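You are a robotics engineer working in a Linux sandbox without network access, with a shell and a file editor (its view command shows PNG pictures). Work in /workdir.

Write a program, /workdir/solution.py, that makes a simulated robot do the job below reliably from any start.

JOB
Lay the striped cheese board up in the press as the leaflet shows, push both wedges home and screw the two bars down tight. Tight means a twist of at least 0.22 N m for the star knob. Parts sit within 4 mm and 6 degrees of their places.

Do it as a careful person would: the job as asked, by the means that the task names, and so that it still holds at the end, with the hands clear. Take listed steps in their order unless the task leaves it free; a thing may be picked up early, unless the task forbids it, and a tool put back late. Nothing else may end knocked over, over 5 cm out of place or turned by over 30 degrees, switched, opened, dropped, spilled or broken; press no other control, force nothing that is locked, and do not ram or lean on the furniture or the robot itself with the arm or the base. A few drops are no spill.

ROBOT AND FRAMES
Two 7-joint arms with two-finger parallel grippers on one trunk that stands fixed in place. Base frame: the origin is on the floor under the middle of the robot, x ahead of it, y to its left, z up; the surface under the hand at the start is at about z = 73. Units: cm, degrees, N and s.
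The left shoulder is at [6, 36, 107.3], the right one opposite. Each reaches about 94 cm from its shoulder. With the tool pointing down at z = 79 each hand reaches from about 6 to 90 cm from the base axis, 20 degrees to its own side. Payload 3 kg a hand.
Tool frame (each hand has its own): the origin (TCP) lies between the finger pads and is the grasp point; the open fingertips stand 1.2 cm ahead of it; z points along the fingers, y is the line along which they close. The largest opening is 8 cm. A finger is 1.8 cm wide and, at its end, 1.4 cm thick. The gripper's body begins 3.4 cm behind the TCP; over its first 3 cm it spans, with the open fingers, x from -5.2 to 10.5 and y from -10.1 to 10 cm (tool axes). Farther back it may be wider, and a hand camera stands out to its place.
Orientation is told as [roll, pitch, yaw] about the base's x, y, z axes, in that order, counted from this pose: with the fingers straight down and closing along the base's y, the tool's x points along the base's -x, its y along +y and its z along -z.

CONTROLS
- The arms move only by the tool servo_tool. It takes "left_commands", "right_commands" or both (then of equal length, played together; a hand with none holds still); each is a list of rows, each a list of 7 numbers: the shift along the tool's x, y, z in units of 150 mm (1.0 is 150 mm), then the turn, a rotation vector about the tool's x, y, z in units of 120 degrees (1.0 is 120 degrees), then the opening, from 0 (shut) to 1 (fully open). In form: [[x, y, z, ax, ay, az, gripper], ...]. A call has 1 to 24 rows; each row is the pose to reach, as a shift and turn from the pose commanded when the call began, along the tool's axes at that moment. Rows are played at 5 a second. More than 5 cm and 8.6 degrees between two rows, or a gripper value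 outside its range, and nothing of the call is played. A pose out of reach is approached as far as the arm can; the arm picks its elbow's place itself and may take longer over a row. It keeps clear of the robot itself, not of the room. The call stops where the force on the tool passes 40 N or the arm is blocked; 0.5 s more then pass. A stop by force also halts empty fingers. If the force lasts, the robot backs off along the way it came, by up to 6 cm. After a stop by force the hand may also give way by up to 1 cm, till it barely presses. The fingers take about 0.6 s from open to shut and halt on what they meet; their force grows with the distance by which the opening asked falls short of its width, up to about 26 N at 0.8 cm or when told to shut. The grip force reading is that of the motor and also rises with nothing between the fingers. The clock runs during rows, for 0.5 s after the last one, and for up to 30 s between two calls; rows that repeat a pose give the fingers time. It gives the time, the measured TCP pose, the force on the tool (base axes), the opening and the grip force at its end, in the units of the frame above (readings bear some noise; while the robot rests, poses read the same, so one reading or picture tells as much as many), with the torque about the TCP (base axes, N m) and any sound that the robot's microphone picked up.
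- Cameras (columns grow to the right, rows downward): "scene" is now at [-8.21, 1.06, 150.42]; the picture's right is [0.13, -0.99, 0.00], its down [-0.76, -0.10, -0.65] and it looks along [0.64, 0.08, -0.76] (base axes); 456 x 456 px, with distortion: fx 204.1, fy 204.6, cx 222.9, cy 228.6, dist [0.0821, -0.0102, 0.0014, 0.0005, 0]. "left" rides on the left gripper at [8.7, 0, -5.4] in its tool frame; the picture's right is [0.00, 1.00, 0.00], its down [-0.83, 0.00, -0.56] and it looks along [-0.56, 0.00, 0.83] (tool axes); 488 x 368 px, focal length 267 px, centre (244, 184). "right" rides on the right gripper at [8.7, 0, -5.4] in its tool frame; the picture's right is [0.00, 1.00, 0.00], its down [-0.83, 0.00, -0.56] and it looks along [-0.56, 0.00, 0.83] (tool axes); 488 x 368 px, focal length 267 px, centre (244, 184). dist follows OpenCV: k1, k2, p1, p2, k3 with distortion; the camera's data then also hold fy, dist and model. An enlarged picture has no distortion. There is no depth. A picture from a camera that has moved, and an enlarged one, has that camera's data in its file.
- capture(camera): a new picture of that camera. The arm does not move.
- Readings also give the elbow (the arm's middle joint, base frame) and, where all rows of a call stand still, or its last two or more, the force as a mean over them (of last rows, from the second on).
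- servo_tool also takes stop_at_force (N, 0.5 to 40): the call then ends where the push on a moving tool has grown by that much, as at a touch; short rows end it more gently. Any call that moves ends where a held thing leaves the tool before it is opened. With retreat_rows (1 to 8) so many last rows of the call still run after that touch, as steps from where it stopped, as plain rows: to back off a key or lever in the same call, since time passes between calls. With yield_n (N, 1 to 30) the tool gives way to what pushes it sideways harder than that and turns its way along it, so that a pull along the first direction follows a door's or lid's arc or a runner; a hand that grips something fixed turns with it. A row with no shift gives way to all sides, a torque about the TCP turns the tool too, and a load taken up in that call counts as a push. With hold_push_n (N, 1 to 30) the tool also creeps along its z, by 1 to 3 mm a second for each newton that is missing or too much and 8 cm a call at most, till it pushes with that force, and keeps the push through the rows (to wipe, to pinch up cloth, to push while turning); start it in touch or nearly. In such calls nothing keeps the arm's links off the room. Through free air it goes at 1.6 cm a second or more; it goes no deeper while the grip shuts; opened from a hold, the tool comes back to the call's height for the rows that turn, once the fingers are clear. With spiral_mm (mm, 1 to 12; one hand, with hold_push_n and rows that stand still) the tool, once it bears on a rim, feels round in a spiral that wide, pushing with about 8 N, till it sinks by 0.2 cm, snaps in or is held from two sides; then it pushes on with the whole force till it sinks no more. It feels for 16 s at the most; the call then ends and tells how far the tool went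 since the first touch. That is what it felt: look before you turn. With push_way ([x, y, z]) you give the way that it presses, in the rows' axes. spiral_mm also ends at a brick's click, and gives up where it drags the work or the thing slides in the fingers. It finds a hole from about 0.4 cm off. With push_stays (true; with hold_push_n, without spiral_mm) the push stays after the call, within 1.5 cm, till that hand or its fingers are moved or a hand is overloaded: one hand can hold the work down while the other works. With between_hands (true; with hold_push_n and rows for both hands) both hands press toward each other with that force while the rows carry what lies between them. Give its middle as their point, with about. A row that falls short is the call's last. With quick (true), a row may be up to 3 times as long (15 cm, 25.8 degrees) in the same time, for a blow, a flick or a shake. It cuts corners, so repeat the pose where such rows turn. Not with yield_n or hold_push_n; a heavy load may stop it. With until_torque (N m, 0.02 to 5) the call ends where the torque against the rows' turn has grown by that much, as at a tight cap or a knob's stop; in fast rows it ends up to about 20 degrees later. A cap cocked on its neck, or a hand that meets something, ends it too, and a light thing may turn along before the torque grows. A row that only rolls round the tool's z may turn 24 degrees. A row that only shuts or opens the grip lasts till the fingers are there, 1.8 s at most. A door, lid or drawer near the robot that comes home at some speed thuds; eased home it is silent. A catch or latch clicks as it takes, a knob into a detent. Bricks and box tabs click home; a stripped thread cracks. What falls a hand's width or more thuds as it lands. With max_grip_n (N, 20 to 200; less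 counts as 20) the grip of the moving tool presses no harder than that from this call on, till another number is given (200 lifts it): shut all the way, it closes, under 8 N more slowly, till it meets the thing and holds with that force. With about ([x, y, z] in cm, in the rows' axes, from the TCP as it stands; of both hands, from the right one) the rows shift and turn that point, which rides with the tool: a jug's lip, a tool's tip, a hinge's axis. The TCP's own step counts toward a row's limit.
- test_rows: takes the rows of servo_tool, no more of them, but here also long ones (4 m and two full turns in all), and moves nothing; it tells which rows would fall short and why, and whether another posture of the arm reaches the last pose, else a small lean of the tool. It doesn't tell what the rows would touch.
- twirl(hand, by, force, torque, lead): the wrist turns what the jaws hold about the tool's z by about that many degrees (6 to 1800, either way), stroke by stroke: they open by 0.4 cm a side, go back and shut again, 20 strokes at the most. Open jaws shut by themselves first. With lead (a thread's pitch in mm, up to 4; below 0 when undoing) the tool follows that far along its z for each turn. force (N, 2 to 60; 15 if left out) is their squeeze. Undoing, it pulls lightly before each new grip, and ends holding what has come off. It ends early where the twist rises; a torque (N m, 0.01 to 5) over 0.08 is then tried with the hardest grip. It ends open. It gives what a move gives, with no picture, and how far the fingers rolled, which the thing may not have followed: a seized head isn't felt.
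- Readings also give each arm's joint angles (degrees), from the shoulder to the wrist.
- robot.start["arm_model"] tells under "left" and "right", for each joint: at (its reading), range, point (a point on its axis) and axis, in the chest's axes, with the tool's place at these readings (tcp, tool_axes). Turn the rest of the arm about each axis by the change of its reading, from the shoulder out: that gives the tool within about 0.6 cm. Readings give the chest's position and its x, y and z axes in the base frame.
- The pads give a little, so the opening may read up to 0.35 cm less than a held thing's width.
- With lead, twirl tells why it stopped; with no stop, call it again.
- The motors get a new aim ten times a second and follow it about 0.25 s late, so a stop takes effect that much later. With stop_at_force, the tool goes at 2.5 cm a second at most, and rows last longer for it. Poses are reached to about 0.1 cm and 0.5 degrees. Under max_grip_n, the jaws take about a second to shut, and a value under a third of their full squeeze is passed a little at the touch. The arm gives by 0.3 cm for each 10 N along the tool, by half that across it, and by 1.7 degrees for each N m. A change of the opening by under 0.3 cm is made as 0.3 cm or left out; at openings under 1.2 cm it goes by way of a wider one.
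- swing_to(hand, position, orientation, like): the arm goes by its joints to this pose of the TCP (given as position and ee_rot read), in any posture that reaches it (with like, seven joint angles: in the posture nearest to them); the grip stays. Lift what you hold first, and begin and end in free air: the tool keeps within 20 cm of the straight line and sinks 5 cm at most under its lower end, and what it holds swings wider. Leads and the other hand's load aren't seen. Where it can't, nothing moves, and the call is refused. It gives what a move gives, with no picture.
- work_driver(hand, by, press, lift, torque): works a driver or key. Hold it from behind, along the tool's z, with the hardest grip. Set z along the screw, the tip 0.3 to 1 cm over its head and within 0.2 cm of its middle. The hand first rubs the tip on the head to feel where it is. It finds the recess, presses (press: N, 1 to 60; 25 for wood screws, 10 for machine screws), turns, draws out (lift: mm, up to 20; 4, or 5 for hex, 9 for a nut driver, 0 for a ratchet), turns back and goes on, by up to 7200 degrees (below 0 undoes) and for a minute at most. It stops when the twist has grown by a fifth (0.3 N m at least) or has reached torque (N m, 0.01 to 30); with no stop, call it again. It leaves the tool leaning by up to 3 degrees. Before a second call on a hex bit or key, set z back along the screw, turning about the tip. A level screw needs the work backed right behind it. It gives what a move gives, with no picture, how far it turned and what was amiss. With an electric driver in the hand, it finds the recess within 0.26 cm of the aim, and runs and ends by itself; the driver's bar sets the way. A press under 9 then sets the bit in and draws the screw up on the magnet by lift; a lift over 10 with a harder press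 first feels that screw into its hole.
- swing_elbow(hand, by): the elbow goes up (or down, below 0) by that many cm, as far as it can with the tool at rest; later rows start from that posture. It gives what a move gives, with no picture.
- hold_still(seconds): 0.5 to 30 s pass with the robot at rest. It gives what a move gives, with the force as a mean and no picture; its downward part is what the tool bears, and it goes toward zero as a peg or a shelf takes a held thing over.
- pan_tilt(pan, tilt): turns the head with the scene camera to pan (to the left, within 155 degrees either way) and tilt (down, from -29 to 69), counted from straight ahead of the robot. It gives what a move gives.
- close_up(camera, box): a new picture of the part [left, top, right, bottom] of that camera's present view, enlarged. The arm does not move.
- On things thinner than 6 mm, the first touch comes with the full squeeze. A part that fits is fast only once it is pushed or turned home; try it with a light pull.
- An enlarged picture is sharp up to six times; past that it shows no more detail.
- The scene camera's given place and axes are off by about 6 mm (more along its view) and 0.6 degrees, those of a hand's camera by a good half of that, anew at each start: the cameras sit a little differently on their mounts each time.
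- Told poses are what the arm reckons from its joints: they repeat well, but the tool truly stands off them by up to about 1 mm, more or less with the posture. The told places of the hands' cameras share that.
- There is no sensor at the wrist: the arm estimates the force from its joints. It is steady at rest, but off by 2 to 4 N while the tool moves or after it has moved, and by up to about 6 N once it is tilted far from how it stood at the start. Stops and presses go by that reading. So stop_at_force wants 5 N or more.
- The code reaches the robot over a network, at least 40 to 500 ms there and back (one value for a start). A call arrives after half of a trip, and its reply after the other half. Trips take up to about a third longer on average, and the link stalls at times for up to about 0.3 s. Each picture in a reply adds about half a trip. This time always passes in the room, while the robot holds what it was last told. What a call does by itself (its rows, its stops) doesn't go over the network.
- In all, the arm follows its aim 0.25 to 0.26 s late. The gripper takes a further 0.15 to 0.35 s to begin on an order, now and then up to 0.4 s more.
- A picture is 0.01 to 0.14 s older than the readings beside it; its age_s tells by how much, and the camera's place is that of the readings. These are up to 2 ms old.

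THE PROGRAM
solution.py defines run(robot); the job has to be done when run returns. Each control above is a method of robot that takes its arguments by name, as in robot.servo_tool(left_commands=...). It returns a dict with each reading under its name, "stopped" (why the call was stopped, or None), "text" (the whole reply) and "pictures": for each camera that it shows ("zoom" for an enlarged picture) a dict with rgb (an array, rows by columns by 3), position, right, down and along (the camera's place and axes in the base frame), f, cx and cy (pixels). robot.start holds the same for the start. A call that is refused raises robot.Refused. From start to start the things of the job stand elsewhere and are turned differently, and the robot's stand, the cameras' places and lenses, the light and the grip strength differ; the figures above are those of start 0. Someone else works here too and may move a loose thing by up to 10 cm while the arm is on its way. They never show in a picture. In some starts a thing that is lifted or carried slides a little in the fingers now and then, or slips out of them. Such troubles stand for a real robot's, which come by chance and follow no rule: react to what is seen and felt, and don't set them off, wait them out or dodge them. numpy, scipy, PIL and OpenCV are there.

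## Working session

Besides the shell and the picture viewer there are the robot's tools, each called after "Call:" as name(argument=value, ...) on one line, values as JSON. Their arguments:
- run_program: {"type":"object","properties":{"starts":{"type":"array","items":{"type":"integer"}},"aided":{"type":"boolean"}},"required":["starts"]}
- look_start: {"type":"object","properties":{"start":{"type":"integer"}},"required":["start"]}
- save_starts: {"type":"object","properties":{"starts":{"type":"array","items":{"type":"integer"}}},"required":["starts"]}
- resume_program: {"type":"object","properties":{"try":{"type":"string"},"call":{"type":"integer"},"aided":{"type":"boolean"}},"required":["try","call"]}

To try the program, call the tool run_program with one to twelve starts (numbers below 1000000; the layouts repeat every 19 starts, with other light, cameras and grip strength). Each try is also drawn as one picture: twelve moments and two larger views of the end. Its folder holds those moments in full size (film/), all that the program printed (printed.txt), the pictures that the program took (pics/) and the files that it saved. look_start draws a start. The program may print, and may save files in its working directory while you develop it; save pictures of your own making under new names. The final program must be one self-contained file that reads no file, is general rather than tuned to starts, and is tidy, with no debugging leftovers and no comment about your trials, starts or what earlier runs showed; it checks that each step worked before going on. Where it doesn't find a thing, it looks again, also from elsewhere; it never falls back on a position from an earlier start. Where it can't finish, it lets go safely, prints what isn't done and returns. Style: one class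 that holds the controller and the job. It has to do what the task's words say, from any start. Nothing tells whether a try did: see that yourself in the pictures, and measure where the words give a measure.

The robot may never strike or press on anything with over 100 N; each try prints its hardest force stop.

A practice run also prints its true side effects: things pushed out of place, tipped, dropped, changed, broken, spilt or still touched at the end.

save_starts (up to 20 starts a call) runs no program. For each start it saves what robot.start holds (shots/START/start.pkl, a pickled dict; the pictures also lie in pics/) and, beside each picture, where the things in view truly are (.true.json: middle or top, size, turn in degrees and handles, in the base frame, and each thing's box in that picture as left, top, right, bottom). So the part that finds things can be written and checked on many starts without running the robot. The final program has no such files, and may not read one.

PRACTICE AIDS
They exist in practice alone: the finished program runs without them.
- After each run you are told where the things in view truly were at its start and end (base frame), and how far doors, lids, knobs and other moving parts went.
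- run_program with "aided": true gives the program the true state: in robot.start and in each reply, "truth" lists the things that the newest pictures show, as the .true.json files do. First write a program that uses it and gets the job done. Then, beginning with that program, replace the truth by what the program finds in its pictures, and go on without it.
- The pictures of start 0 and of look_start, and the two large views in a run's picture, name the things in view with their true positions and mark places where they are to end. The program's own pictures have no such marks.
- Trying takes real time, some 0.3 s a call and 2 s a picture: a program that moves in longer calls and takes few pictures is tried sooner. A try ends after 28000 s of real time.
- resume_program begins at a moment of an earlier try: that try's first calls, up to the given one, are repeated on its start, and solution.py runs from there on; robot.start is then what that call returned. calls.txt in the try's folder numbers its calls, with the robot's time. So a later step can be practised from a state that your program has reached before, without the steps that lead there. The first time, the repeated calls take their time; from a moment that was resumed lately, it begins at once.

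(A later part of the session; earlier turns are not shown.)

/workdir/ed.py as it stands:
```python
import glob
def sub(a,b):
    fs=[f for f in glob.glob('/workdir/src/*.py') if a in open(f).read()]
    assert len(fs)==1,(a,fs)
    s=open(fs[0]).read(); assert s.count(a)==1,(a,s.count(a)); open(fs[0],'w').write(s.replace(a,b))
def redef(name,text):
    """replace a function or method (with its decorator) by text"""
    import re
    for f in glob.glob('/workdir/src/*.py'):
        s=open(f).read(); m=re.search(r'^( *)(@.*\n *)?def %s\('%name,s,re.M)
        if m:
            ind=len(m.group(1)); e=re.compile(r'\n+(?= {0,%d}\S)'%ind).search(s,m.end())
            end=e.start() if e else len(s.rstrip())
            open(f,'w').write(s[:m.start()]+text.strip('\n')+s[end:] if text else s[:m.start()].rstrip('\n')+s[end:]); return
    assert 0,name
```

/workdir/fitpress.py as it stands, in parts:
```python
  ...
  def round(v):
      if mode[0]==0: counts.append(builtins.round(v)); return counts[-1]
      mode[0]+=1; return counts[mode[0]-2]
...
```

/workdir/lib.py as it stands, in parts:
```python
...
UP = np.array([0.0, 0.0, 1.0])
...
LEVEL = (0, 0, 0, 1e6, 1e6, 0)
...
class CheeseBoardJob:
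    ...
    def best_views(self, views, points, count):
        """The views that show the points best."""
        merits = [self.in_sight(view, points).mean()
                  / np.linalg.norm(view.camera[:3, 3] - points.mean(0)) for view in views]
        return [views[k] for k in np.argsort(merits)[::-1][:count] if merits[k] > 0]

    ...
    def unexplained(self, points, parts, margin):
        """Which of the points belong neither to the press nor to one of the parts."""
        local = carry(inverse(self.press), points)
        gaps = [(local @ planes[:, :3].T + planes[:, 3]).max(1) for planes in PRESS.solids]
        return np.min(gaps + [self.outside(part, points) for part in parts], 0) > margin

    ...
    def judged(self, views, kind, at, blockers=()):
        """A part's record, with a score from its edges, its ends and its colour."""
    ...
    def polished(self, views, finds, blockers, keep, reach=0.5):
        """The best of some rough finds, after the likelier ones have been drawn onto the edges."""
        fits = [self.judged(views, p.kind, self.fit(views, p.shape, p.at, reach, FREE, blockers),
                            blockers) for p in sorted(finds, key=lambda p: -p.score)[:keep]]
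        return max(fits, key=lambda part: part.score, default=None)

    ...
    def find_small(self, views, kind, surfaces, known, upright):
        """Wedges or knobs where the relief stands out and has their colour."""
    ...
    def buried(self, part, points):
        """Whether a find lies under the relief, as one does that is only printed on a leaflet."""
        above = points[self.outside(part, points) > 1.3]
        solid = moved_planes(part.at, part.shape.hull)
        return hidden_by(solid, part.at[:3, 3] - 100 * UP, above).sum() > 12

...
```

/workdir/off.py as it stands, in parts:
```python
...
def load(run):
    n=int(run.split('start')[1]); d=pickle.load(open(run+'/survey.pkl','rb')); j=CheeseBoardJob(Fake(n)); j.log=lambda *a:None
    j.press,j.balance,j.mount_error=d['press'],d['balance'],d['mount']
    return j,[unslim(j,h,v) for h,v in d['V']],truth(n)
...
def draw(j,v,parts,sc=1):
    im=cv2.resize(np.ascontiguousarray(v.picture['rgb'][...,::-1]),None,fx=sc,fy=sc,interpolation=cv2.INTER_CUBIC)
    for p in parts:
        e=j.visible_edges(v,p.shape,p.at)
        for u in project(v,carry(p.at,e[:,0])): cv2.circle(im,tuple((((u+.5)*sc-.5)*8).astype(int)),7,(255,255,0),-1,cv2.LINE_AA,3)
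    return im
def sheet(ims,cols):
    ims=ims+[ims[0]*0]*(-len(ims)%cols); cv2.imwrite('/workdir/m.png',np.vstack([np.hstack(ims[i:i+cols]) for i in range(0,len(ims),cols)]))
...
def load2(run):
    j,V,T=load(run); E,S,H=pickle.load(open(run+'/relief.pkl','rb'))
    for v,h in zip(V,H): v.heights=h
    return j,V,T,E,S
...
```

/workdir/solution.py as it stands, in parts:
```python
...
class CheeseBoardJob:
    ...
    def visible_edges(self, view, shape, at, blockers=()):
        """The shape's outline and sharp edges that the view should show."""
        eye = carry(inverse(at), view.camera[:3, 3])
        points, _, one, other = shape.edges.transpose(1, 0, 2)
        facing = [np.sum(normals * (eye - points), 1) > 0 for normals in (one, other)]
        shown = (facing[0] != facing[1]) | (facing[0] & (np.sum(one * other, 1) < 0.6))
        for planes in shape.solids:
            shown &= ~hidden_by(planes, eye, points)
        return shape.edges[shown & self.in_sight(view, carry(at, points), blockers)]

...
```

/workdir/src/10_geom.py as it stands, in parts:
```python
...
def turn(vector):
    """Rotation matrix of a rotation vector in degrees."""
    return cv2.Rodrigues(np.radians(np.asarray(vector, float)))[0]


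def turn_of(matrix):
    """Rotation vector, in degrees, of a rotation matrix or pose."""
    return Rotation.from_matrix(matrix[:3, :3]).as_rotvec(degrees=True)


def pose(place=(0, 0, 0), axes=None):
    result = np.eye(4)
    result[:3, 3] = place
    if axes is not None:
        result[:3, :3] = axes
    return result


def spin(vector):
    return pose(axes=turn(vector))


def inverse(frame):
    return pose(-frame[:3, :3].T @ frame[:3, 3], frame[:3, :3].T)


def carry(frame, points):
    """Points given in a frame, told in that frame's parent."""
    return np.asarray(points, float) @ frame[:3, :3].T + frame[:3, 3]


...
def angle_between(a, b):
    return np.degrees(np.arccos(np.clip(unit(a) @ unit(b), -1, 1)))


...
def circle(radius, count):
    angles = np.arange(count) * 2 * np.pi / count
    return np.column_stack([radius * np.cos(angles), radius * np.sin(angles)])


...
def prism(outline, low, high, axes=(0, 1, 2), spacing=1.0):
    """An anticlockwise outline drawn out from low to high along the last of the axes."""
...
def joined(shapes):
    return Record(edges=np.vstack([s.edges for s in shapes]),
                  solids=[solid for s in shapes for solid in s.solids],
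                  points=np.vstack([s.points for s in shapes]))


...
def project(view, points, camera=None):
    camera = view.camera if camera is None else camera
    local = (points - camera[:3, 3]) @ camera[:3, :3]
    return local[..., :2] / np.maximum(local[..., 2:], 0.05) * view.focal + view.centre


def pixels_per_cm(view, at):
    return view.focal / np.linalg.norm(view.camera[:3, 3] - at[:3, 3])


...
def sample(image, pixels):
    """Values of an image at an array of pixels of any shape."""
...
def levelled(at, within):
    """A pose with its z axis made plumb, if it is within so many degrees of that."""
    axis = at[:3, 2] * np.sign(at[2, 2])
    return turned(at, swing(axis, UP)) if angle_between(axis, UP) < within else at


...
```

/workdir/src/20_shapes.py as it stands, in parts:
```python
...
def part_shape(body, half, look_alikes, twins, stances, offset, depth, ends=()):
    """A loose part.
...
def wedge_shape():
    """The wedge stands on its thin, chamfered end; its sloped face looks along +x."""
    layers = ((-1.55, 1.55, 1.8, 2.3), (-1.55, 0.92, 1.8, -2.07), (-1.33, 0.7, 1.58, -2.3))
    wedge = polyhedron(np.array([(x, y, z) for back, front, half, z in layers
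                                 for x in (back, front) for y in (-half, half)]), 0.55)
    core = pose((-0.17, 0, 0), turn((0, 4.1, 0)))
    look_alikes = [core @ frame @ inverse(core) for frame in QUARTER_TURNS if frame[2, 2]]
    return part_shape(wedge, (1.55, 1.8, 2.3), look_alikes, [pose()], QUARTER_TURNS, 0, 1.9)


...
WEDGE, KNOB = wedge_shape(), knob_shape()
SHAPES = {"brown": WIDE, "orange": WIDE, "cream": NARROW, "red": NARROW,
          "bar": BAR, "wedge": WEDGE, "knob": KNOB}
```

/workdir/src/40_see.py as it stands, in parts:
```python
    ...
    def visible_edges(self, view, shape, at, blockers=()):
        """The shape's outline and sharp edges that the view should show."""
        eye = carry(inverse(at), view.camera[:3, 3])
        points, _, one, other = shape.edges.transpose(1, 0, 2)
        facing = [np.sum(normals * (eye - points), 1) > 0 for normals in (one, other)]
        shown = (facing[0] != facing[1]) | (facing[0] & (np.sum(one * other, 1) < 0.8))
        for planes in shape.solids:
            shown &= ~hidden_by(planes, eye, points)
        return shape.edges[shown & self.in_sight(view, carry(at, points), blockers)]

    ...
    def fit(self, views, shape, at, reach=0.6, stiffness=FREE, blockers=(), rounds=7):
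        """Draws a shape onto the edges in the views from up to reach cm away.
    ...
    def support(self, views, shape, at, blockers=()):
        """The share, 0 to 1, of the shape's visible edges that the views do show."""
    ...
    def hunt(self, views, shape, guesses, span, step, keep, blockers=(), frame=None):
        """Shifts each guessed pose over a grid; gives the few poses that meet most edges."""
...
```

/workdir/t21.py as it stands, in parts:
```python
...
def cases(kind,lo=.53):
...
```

View /workdir/m.png

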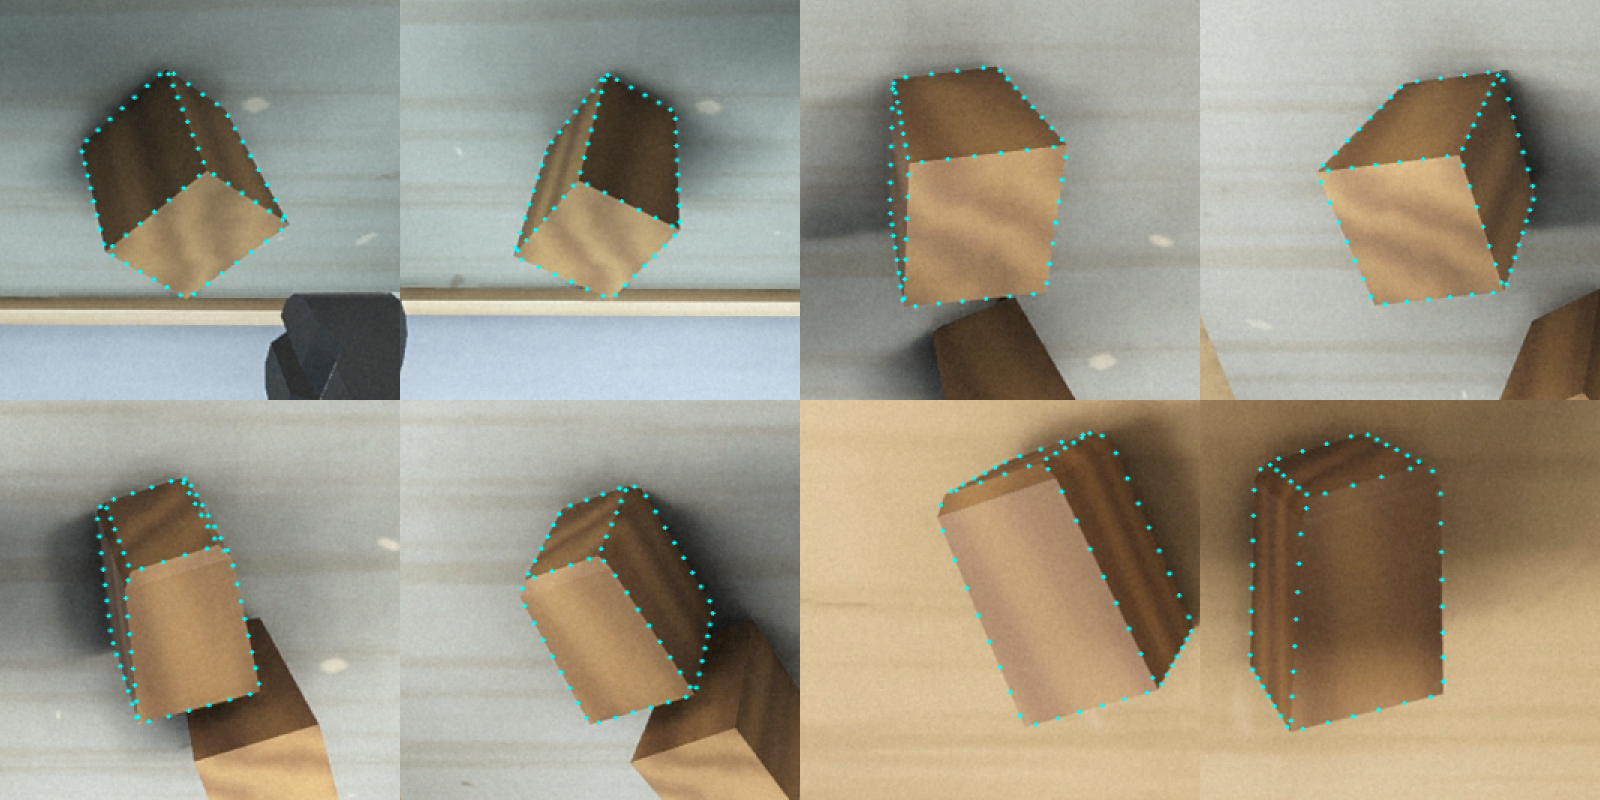

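```bash
cd /workdir && python3 - <<'E'
from ed import *
sub("(-1.55, 0.92, 1.8, -2.07), (-1.33, 0.7, 1.58, -2.3))","(-1.55, 0.9, 1.8, -2.0), (-1.35, 0.66, 1.6, -2.3))")
sub("np.sum(one * other, 1) < 0.8","np.sum(one * other, 1) < 0.6")
E
cat > t22.py <<'E'
from t21 import *
C=cases('knob',.45); print(len(C))
C=[(j,V,j.fit(V,KNOB,levelled(at,30),.2,LEVEL)) for j,V,at in C]
for j,V,at in C: print(at[:3,3],j.support(V,KNOB,at))
sheet([cv2.resize(draw(j,v,[Record(shape=KNOB,at=at)]),(976,736),interpolation=cv2.INTER_AREA)[170:570,288:688] for j,V,at in C[:4] for v in V],4)
E
python3 t22.py
```

```text
9
[ 61.65 -37.    75.43] 0.5683434162223648
[84.17 46.26 75.33] 0.6512596990216534
[74.43 18.43 83.05] 0.6681618457522481
[89.4  44.75 75.27] 0.641297997390288
[84.08 40.99 75.36] 0.6180994914472164
[57.92 -5.97 82.51] 0.5902713438274421
[88.71 31.63 75.27] 0.5601137337419276
[ 49.88 -20.06  75.44] 0.568281159104047
[ 61.65 -24.4   75.43] 0.5495625089113867
```

View /workdir/m.png

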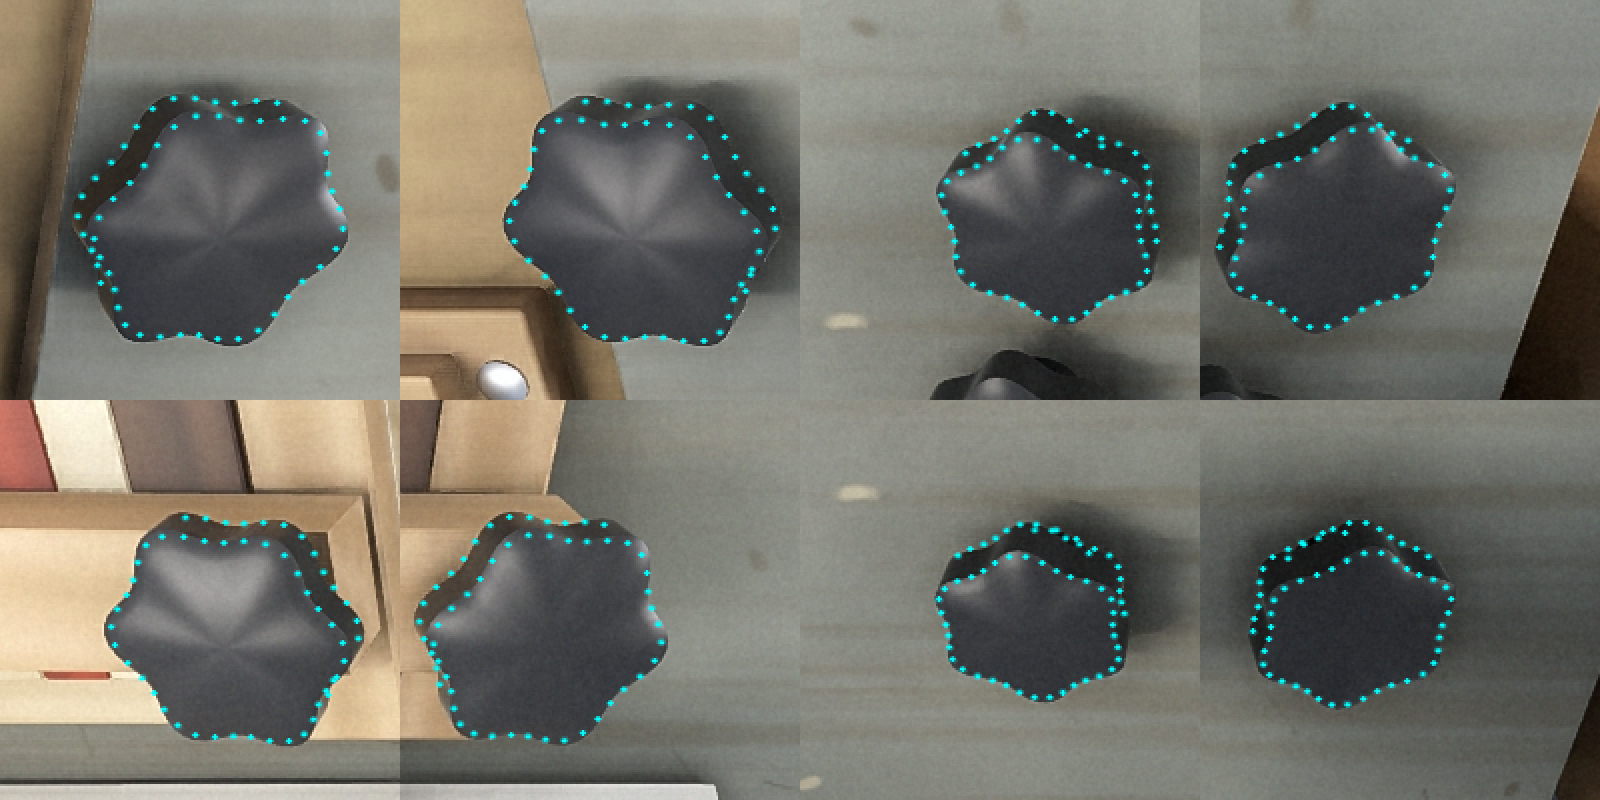

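```bash
cd /workdir && cat > t22.py <<'E'
from t21 import *
C=cases('knob',.45); print(len(C))
C=[(j,V,j.fit(V,KNOB,levelled(at,30),.2,LEVEL)) for j,V,at in C]
def W(p):
    star = circle(1, 36) * (p[0] + p[1] * np.cos(np.arange(36) * np.pi / 3))[:, None]
    head = prism(star, p[3], p[2], spacing=2)
    head.solids = prism(circle(1.6, 12), p[3], p[2]).solids
    head.edges = head.edges[np.abs(head.edges[:, 1, 2]) < 0.01]
    return joined([head, prism(circle(0.9, 12), -1.15, p[3])])
p=np.array([1.75,.13,1.03,0])
for it in range(4):
    w=W(p); C=[(j,V,j.fit(V,w,at,.2,LEVEL)) for j,V,at in C]; print(p.round(3).tolist(),np.array([j.support(V,w,at) for j,V,at in C]),np.array([at[2,3] for j,V,at in C]))
    for k in range(3):
        def f(d):
            q=p.copy(); q[k]+=d; w=W(q); return np.mean([j.support(V,w,j.fit(V,w,at,.15,LEVEL,rounds=3)) for j,V,at in C])
        p[k]+=max((-.08,-.04,-.015,0,.015,.04,.08),key=f)
print([turn_of(j.fit(V,w,at,.2)@inverse(at)) for j,V,at in C])
E
python3 t22.py; cat t9.py; cat par.sh; ls runs/014_start19 runs | head -80 | tr '\n' ' '
```

```text
9
[1.75, 0.13, 1.03, 0.0] [0.57 0.65 0.67 0.64 0.61 0.61 0.56 0.57 0.55] [75.43 75.33 83.05 75.27 75.36 82.57 75.27 75.45 75.44]
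[1.79, 0.17, 0.95, 0.0] [0.73 0.79 0.84 0.73 0.75 0.79 0.65 0.74 0.74] [75.48 75.38 83.13 75.3  75.4  82.62 75.31 75.48 75.46]
[1.805, 0.185, 0.91, 0.0] [0.76 0.8  0.88 0.75 0.77 0.81 0.66 0.76 0.77] [75.5  75.4  83.16 75.33 75.42 82.64 75.34 75.5  75.49]
[1.805, 0.185, 0.895, 0.0] [0.76 0.8  0.88 0.76 0.77 0.81 0.66 0.76 0.77] [75.51 75.41 83.17 75.34 75.43 82.66 75.35 75.52 75.5 ]
[array([-0.09, -0.23, -0.01]), array([0.02, 0.14, 0.01]), array([ 0.05, -0.04, -0.01]), array([ 0.05, -0.14,  0.01]), array([-0.05,  0.13, -0.01]), array([0.3 , 0.05, 0.06]), array([ 0.18, -0.05,  0.06]), array([-0.01,  0.1 , -0.01]), array([-0.11, -0.13, -0.  ])]
from off import *
for run in sys.argv[1:]:
    j,V,T,E,S=load2(run); t=time.time()
    B=[Record(kind=k,shape=SHAPES[k],at=a) for k,a in pickle.load(open(run+'/beams.pkl','rb'))]
    print(run,[(t['centre'],t['yaw'],t['tilt']) for t in T if t['kind'] in('wedge','knob')])
    for kind in ('knob','wedge'):
      for up in (True,False):
        F=j.find_small(V,kind,S,B,up)
        F=[p for p in F if not j.buried(p,E[j.unexplained(E,B,.8)])]
        for p in F: print('  ',kind,up,p.at[:3,3],'%.0f tilt %.0f  %.2f'%(bearing(p.at[:3,0]),angle_between(p.at[:3,2],UP),p.score))
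        B+=[p for p in F if p.score>.5]
        if sum(p.kind==kind for p in B)>=COUNTS[kind] or kind=='knob': break
    print('%.0fs'%(time.time()-t))
#!/bin/bash
# par.sh script runs... : two at a time
s=$1; shift; printf '%s\n' "$@" | xargs -P2 -I{} sh -c "python3 $s {} > {}/out.txt 2>&1"; for r in "$@"; do cat $r/out.txt; done
runs: 002_start0 003_start0 004_start3 005_start3 006_start3 007_start3 008_start3 009_start3 010_start3 011_start0 011_start13 011_start2 012_start1 012_start14 012_start15 012_start17 012_start4 012_start5 012_start6 012_start7 012_start8 012_start9 014_start19 014_start21 014_start28 014_start32 014_start33 014_start34 015_start32 016_start32 017_start3 018_start16 018_start3 018_start4 018_start5 018_start7 018_start8 019_start3  runs/014_start19: beams.pkl calls.txt clutter.png film film.png log.txt out.txt pics printed.txt relief.pkl solution.py stock.pkl survey.pkl 
```

```bash
cd /workdir && python3 - <<'E'
from ed import *
redef('knob_shape','''
def knob_shape():
    """The knob stands on its hub, with a lobe along x."""
    star = circle(1, 36) * (1.8 + 0.185 * np.cos(np.arange(36) * np.pi / 3))[:, None]
    head = prism(star, 0.08, 0.98, spacing=2)
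    head.solids = prism(circle(1.6, 12), 0.08, 0.98).solids
    head.edges = head.edges[np.abs(head.edges[:, 1, 2]) < 0.01]
    knob = joined([head, prism(circle(0.9, 12), -1.15, 0.08)])
    twins = [spin(UP * yaw) for yaw in range(0, 360, 60)]
    stances = [twin @ spin((0, pitch, 0)) for twin in twins for pitch in range(0, 360, 90)]
    look_alikes = [pose(), pose(1.06 * UP, turn((180, 0, 0)))]
    return part_shape(knob, (1.9, 1.78, 1.15), look_alikes, twins, stances, 0, 1.5)
''')
E
cat > t23.py <<'E'
from off import *
def busy(views,p):
    out=[]
    for v in views:
        s=pixels_per_cm(v,p.at); axis=np.abs(p.at[2,:3]).argmax()
        g=np.array(list(itertools.product(*[np.linspace(-.6,.6,7)]*2))); sp=np.insert(g,axis,np.sign(p.at[2,axis]),1)
        lab=sample(v.lab,project(v,carry(p.at,sp*p.shape.half))).reshape(7,7,3)
        out.append(np.mean([np.linalg.norm(np.diff(lab,axis=a),axis=2).mean() for a in (0,1)]))
    return np.array(out)
for run in sys.argv[1:]:
    j,V,T,E,S=load2(run); t=time.time()
    B=[Record(kind=k,shape=SHAPES[k],at=a) for k,a in pickle.load(open(run+'/beams.pkl','rb'))]
    print(run,[(t['centre'],t['yaw'],t['tilt']) for t in T if t['kind'] in('wedge',)])
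    for kind in ('knob','wedge'):
      for up in (True,False):
        F=j.find_small(V,kind,S,B,up)
        for p in F: print('  ',kind,int(up),p.at[:3,3].round(1),'tilt %.0f  %.2f'%(angle_between(p.at[:3,2],UP),p.score),int(j.buried(p,E[j.unexplained(E,B,.8)])),busy(j.best_views(V,carry(p.at,p.shape.points),7)[::2],p).round(1))
        B+=[p for p in F if p.score>.56]
    print('%.0fs'%(time.time()-t))
E
./par.sh t23.py runs/014*
```

```text
runs/014_start19 [([87.6, -32.1, 76.5], -4.0, 0), ([84.3, -39.8, 76.2], 40.0, 28)]
   knob 1 [92.4 40.9 75.2] tilt 1  0.71 0 [1.6 2.  1.8 1.6]
   knob 1 [ 59.3 -35.8  75.4] tilt 1  0.69 0 [4.2 5.  4.9 4.9]
   knob 1 [84.2 32.2 75.3] tilt 2  0.68 0 [3.  2.1 1.2 1.4]
   knob 1 [87.5 50.2 75.4] tilt 1  0.67 0 [2.  1.8 1.3 1.4]
   wedge 1 [ 87.5 -31.9  76.6] tilt 0  0.83 0 [3.5 3.2 3.6 3. ]
   wedge 1 [ 84.  -39.7  76. ] tilt 12  0.58 0 [2.9 2.8 2.8 2.7]
   wedge 1 [84.6 16.5 78.2] tilt 6  0.44 1 [10.8  8.6 14.8 11.8]
   wedge 0 [84.8 -3.3 78.9] tilt 64  0.54 0 [ 9.2  8.5 11.2 11.2]
   wedge 0 [84.9 15.5 78.5] tilt 108  0.46 1 [12.3 10.   7.6  7.5]
41s
runs/014_start21 [([78.7, -53.0, 74.2], -96.0, 81), ([87.1, -42.7, 76.5], 108.0, 0)]
   knob 1 [ 69.1 -46.6  75.5] tilt 2  0.69 0 [3.9 3.8 4.2 3.7]
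   knob 1 [83.2 33.  75.5] tilt 2  0.58 0 [1.7 2.1 1.1 1.9]
   knob 1 [82.9 39.3 75.5] tilt 2  0.56 0 [2.2 1.8 1.7 1.3]
   knob 1 [89.7 40.3 75.5] tilt 3  0.53 0 [1.9 1.5 1.1 1.2]
   knob 0 [89.9 40.3 75.6] tilt 28  0.47 0 [2.1 1.9 1.4 1.6]
   wedge 1 [ 87.1 -42.6  76.6] tilt 0  0.82 0 [2.5 2.7 3.  2.8]
   wedge 1 [ 78.3 -52.4  75.2] tilt 7  0.42 0 [2.6 2.6 2.5 3.6]
   wedge 1 [ 75.3 -52.1  75.6] tilt 168  0.39 0 [3.5 3.5 4.  4.2]
   wedge 0 [ 78.7 -52.9  74.2] tilt 82  0.81 0 [3.  2.8 2.9 3. ]
   wedge 0 [ 74.8 -50.9  74.7] tilt 93  0.45 0 [3.8 3.6 3.7 4.8]
50s
runs/014_start28 [([83.7, -23.4, 76.5], -78.0, 0), ([85.1, -31.2, 76.5], 168.0, 0)]
   knob 1 [93.1 42.5 75.4] tilt 0  0.78 0 [1.9 2.2 1.9 1.8]
   knob 1 [94.1 36.3 75.4] tilt 1  0.77 0 [2.  1.7 2.  1.2]
   knob 1 [83.3 49.3 75.4] tilt 2  0.73 0 [3.2 1.9 1.1 1.5]
   knob 1 [ 77.9 -35.8  75. ] tilt 3  0.60 0 [4.3 4.5 4.1 4.4]
   wedge 1 [ 83.7 -23.3  76.3] tilt 1  0.77 0 [3.3 2.8 3.4 2.8]
   wedge 1 [ 85.1 -31.1  76.3] tilt 0  0.74 0 [2.7 2.6 2.7 2.2]
   wedge 1 [84.3 16.9 79.2] tilt 177  0.44 0 [11.2  7.4 14.7 12.5]
   wedge 1 [84.6 -3.4 77.4] tilt 175  0.42 1 [ 6.   7.9  7.8 14.9]
   wedge 1 [99.2 56.4 77.8] tilt 4  0.39 0 [1.1 1.2 1.5 0.9]
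   wedge 1 [90.7 56.7 77.7] tilt 8  0.39 0 [0.7 0.7 0.6 0.7]
   wedge 0 [84.4 -3.3 76.9] tilt 115  0.47 1 [ 7.7  7.9  8.9 12. ]
   wedge 0 [85.2 15.8 79.3] tilt 72  0.47 1 [12.9 11.3 14.5  7.8]
   wedge 0 [100.  57.  79.] tilt 37  0.41 0 [0.7 0.6 0.5 0.8]
   wedge 0 [90.3 56.6 78.2] tilt 101  0.39 0 [0.8 0.8 0.7 1.1]
   wedge 0 [96.8 70.1 80.3] tilt 57  0.37 0 [0.5 0.4 3.8 5.2]
38s
runs/014_start32 [([82.7, -44.7, 76.5], -102.0, 0), ([86.1, -32.5, 76.5], -7.0, 0)]
   knob 1 [92.5 30.6 75.3] tilt 0  0.79 0 [2.  2.2 1.2 1.9]
   knob 1 [89.5 23.6 75.3] tilt 1  0.76 0 [2.4 1.9 2.4 1.4]
   knob 1 [88.3 39.6 75.4] tilt 0  0.76 0 [2.4 1.8 1.2 1.5]
   knob 1 [ 53.7 -35.5  75.3] tilt 15  0.63 0 [4.4 5.6 5.6 5.6]
   wedge 1 [ 86.  -32.5  76.6] tilt 0  0.83 0 [2.8 2.5 2.7 3. ]
   wedge 1 [ 82.6 -44.7  76.5] tilt 0  0.82 0 [3.6 3.3 3.5 3.7]
   wedge 1 [99.6 46.5 77.4] tilt 2  0.39 0 [1.1 1.3 0.9 1.2]
   wedge 0 [100.2  46.9  78.4] tilt 31  0.41 0 [1.  1.1 1.  1.1]
   wedge 0 [89.7 46.4 78.5] tilt 87  0.37 0 [0.9 0.8 0.9 0.8]
   wedge 0 [97.3 50.7 78.2] tilt 61  0.37 0 [0.8 0.7 0.7 0.8]
   wedge 0 [98.9 62.7 78.7] tilt 53  0.37 0 [0.7 0.8 6.8 1.3]
35s
runs/014_start33 [([92.5, -21.8, 76.5], 93.0, 0), ([86.3, -30.3, 76.5], -136.0, 0)]
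   knob 1 [ 43.9 -22.3  74.3] tilt 1  0.78 0 [2.1 3.1 2.9 3.6]
   knob 1 [88.5 38.6 75.3] tilt 1  0.77 0 [1.4 1.7 1.5 1.6]
   knob 1 [84.2 32.2 75.4] tilt 0  0.74 0 [2.1 1.4 1.1 1.3]
   knob 1 [91.  47.6 75.4] tilt 0  0.72 0 [1.4 1.2 1.1 1.5]
   knob 0 [102.3  43.8  73.9] tilt 46  0.40 0 [0.4 0.3 0.5 0.2]
   wedge 1 [ 92.4 -21.7  76.5] tilt 0  0.76 0 [2.7 2.6 3.1 2.5]
   wedge 1 [ 86.1 -30.2  76.6] tilt 1  0.74 0 [2.7 2.8 2.9 2.7]
   wedge 0 [84.1 -2.8 79.5] tilt 71  0.45 0 [ 7.6  9.2  8.2 14.1]
37s
runs/014_start34 [([89.7, -30.6, 76.5], -99.0, 0), ([84.4, -41.8, 76.5], -140.0, 0)]
   knob 1 [93.9 32.8 75.3] tilt 0  0.75 0 [2.  0.9 2.  1.4]
   knob 1 [89.  39.9 75.3] tilt 1  0.75 0 [1.5 2.  1.  1.7]
   knob 1 [89.6 25.8 75.4] tilt 2  0.60 0 [2.2 1.8 1.9 5.8]
   knob 1 [ 69.2 -42.3  75.1] tilt 17  0.42 0 [4.3 5.8 4.9 4.7]
   knob 0 [102.3  34.9  74.9] tilt 132  0.52 0 [0.4 0.3 0.4 0.4]
   knob 0 [ 69.2 -42.3  75.1] tilt 17  0.42 0 [4.3 5.8 4.8 4.7]
   wedge 1 [ 89.7 -30.6  76.5] tilt 1  0.78 0 [2.5 2.4 2.8 2.1]
   wedge 1 [ 84.4 -41.8  76.6] tilt 1  0.64 0 [2.5 2.3 2.2 2.2]
   wedge 1 [99.5 51.3 77.4] tilt 5  0.39 0 [1.2 1.2 1.7 0.9]
   wedge 1 [90.6 51.6 77.7] tilt 7  0.38 0 [0.7 0.7 0.6 0.7]
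   wedge 1 [ 83.2 -64.3  75.5] tilt 1  0.37 0 [7.6 4.8 4.4 4.6]
   wedge 0 [84.7 11.6 78. ] tilt 70  0.51 1 [14.   9.5 19.7  6.8]
   wedge 0 [ 83.1 -64.2  76. ] tilt 73  0.41 0 [8.  4.8 3.9 4.2]
   wedge 0 [100.3  52.   78.6] tilt 38  0.40 0 [0.7 0.6 0.5 0.7]
   wedge 0 [89.7 51.2 78.4] tilt 87  0.37 0 [0.8 0.6 0.7 0.7]
   wedge 0 [94.7 51.4 78.3] tilt 95  0.37 0 [0.4 0.5 0.4 0.3]
52s
```

```bash
cd /workdir && grep found runs/018_start16/log.txt | tail -n +20 | sed 's/  */ /g'; cat > t24.py <<'E'
from off import *
ims=[]
for run,c in (('runs/014_start34',(69.2,-42.3,75.1)),('runs/014_start32',(53.7,-35.5,75.3)),('runs/014_start21',(89.7,40.3,75.5))):
    j,V,T,E,S=load2(run); V=j.best_views(V,c+KNOB.points,7)[::2]
    G=[pose(c,turn(UP*y)@turn((r,0,0))@turn(UP*l)) for y in range(0,360,30) for r in(0,12,24,36) for l in (0,15,30,45)]
    F=[j.judged(V,'knob',at) for at in j.hunt(V,KNOB,G,(.8,.8,.6),.2,8)]
    q=j.polished(V,F,(),8,.3); print(q.at[:3,3],q.at[:3,2],q.score,j.support(V,KNOB,q.at))
    for v in V:
        im=draw(j,v,[q],4); u=(project(v,q.at[:3,3])*4).astype(int)+200; im=cv2.copyMakeBorder(im,200,200,200,200,0); ims.append(im[u[1]-130:u[1]+130,u[0]-150:u[0]+150])
sheet(ims,4)
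E
python3 t24.py
```

```text
815 found cream [66.23 -0.76 77.99] -180 0 0.75
1963 found knob [84.13 41.03 75.23] 67 2 0.74
2274 found knob [ 84.08 -60.58 77.37] -129 151 0.39
2345 found knob [100.99 37.58 74.93] 131 49 0.47
2489 found knob [102.65 40.95 75.04] 128 124 0.39
2566 found knob [101.22 42.9 74.66] 130 45 0.46
2638 found knob [102.69 -35.59 74.48] 116 135 0.43
2708 found knob [102.18 46.93 74.84] 111 134 0.58
2788 found knob [102.13 32.24 75.93] 98 128 0.42
2930 found knob [102.67 36.9 74.51] 130 136 0.42
[ 69.09 -42.1   75.39] [0.03 0.01 1.  ] 0.47289293786941067 0.659220607129672
[ 53.47 -35.49  75.49] [ 0.06 -0.01  1.  ] 0.5894462748077941 0.7938336662453621
[89.74 40.28 75.51] [-0.03 -0.03  1.  ] 0.5327484224736134 0.616438991841463
```

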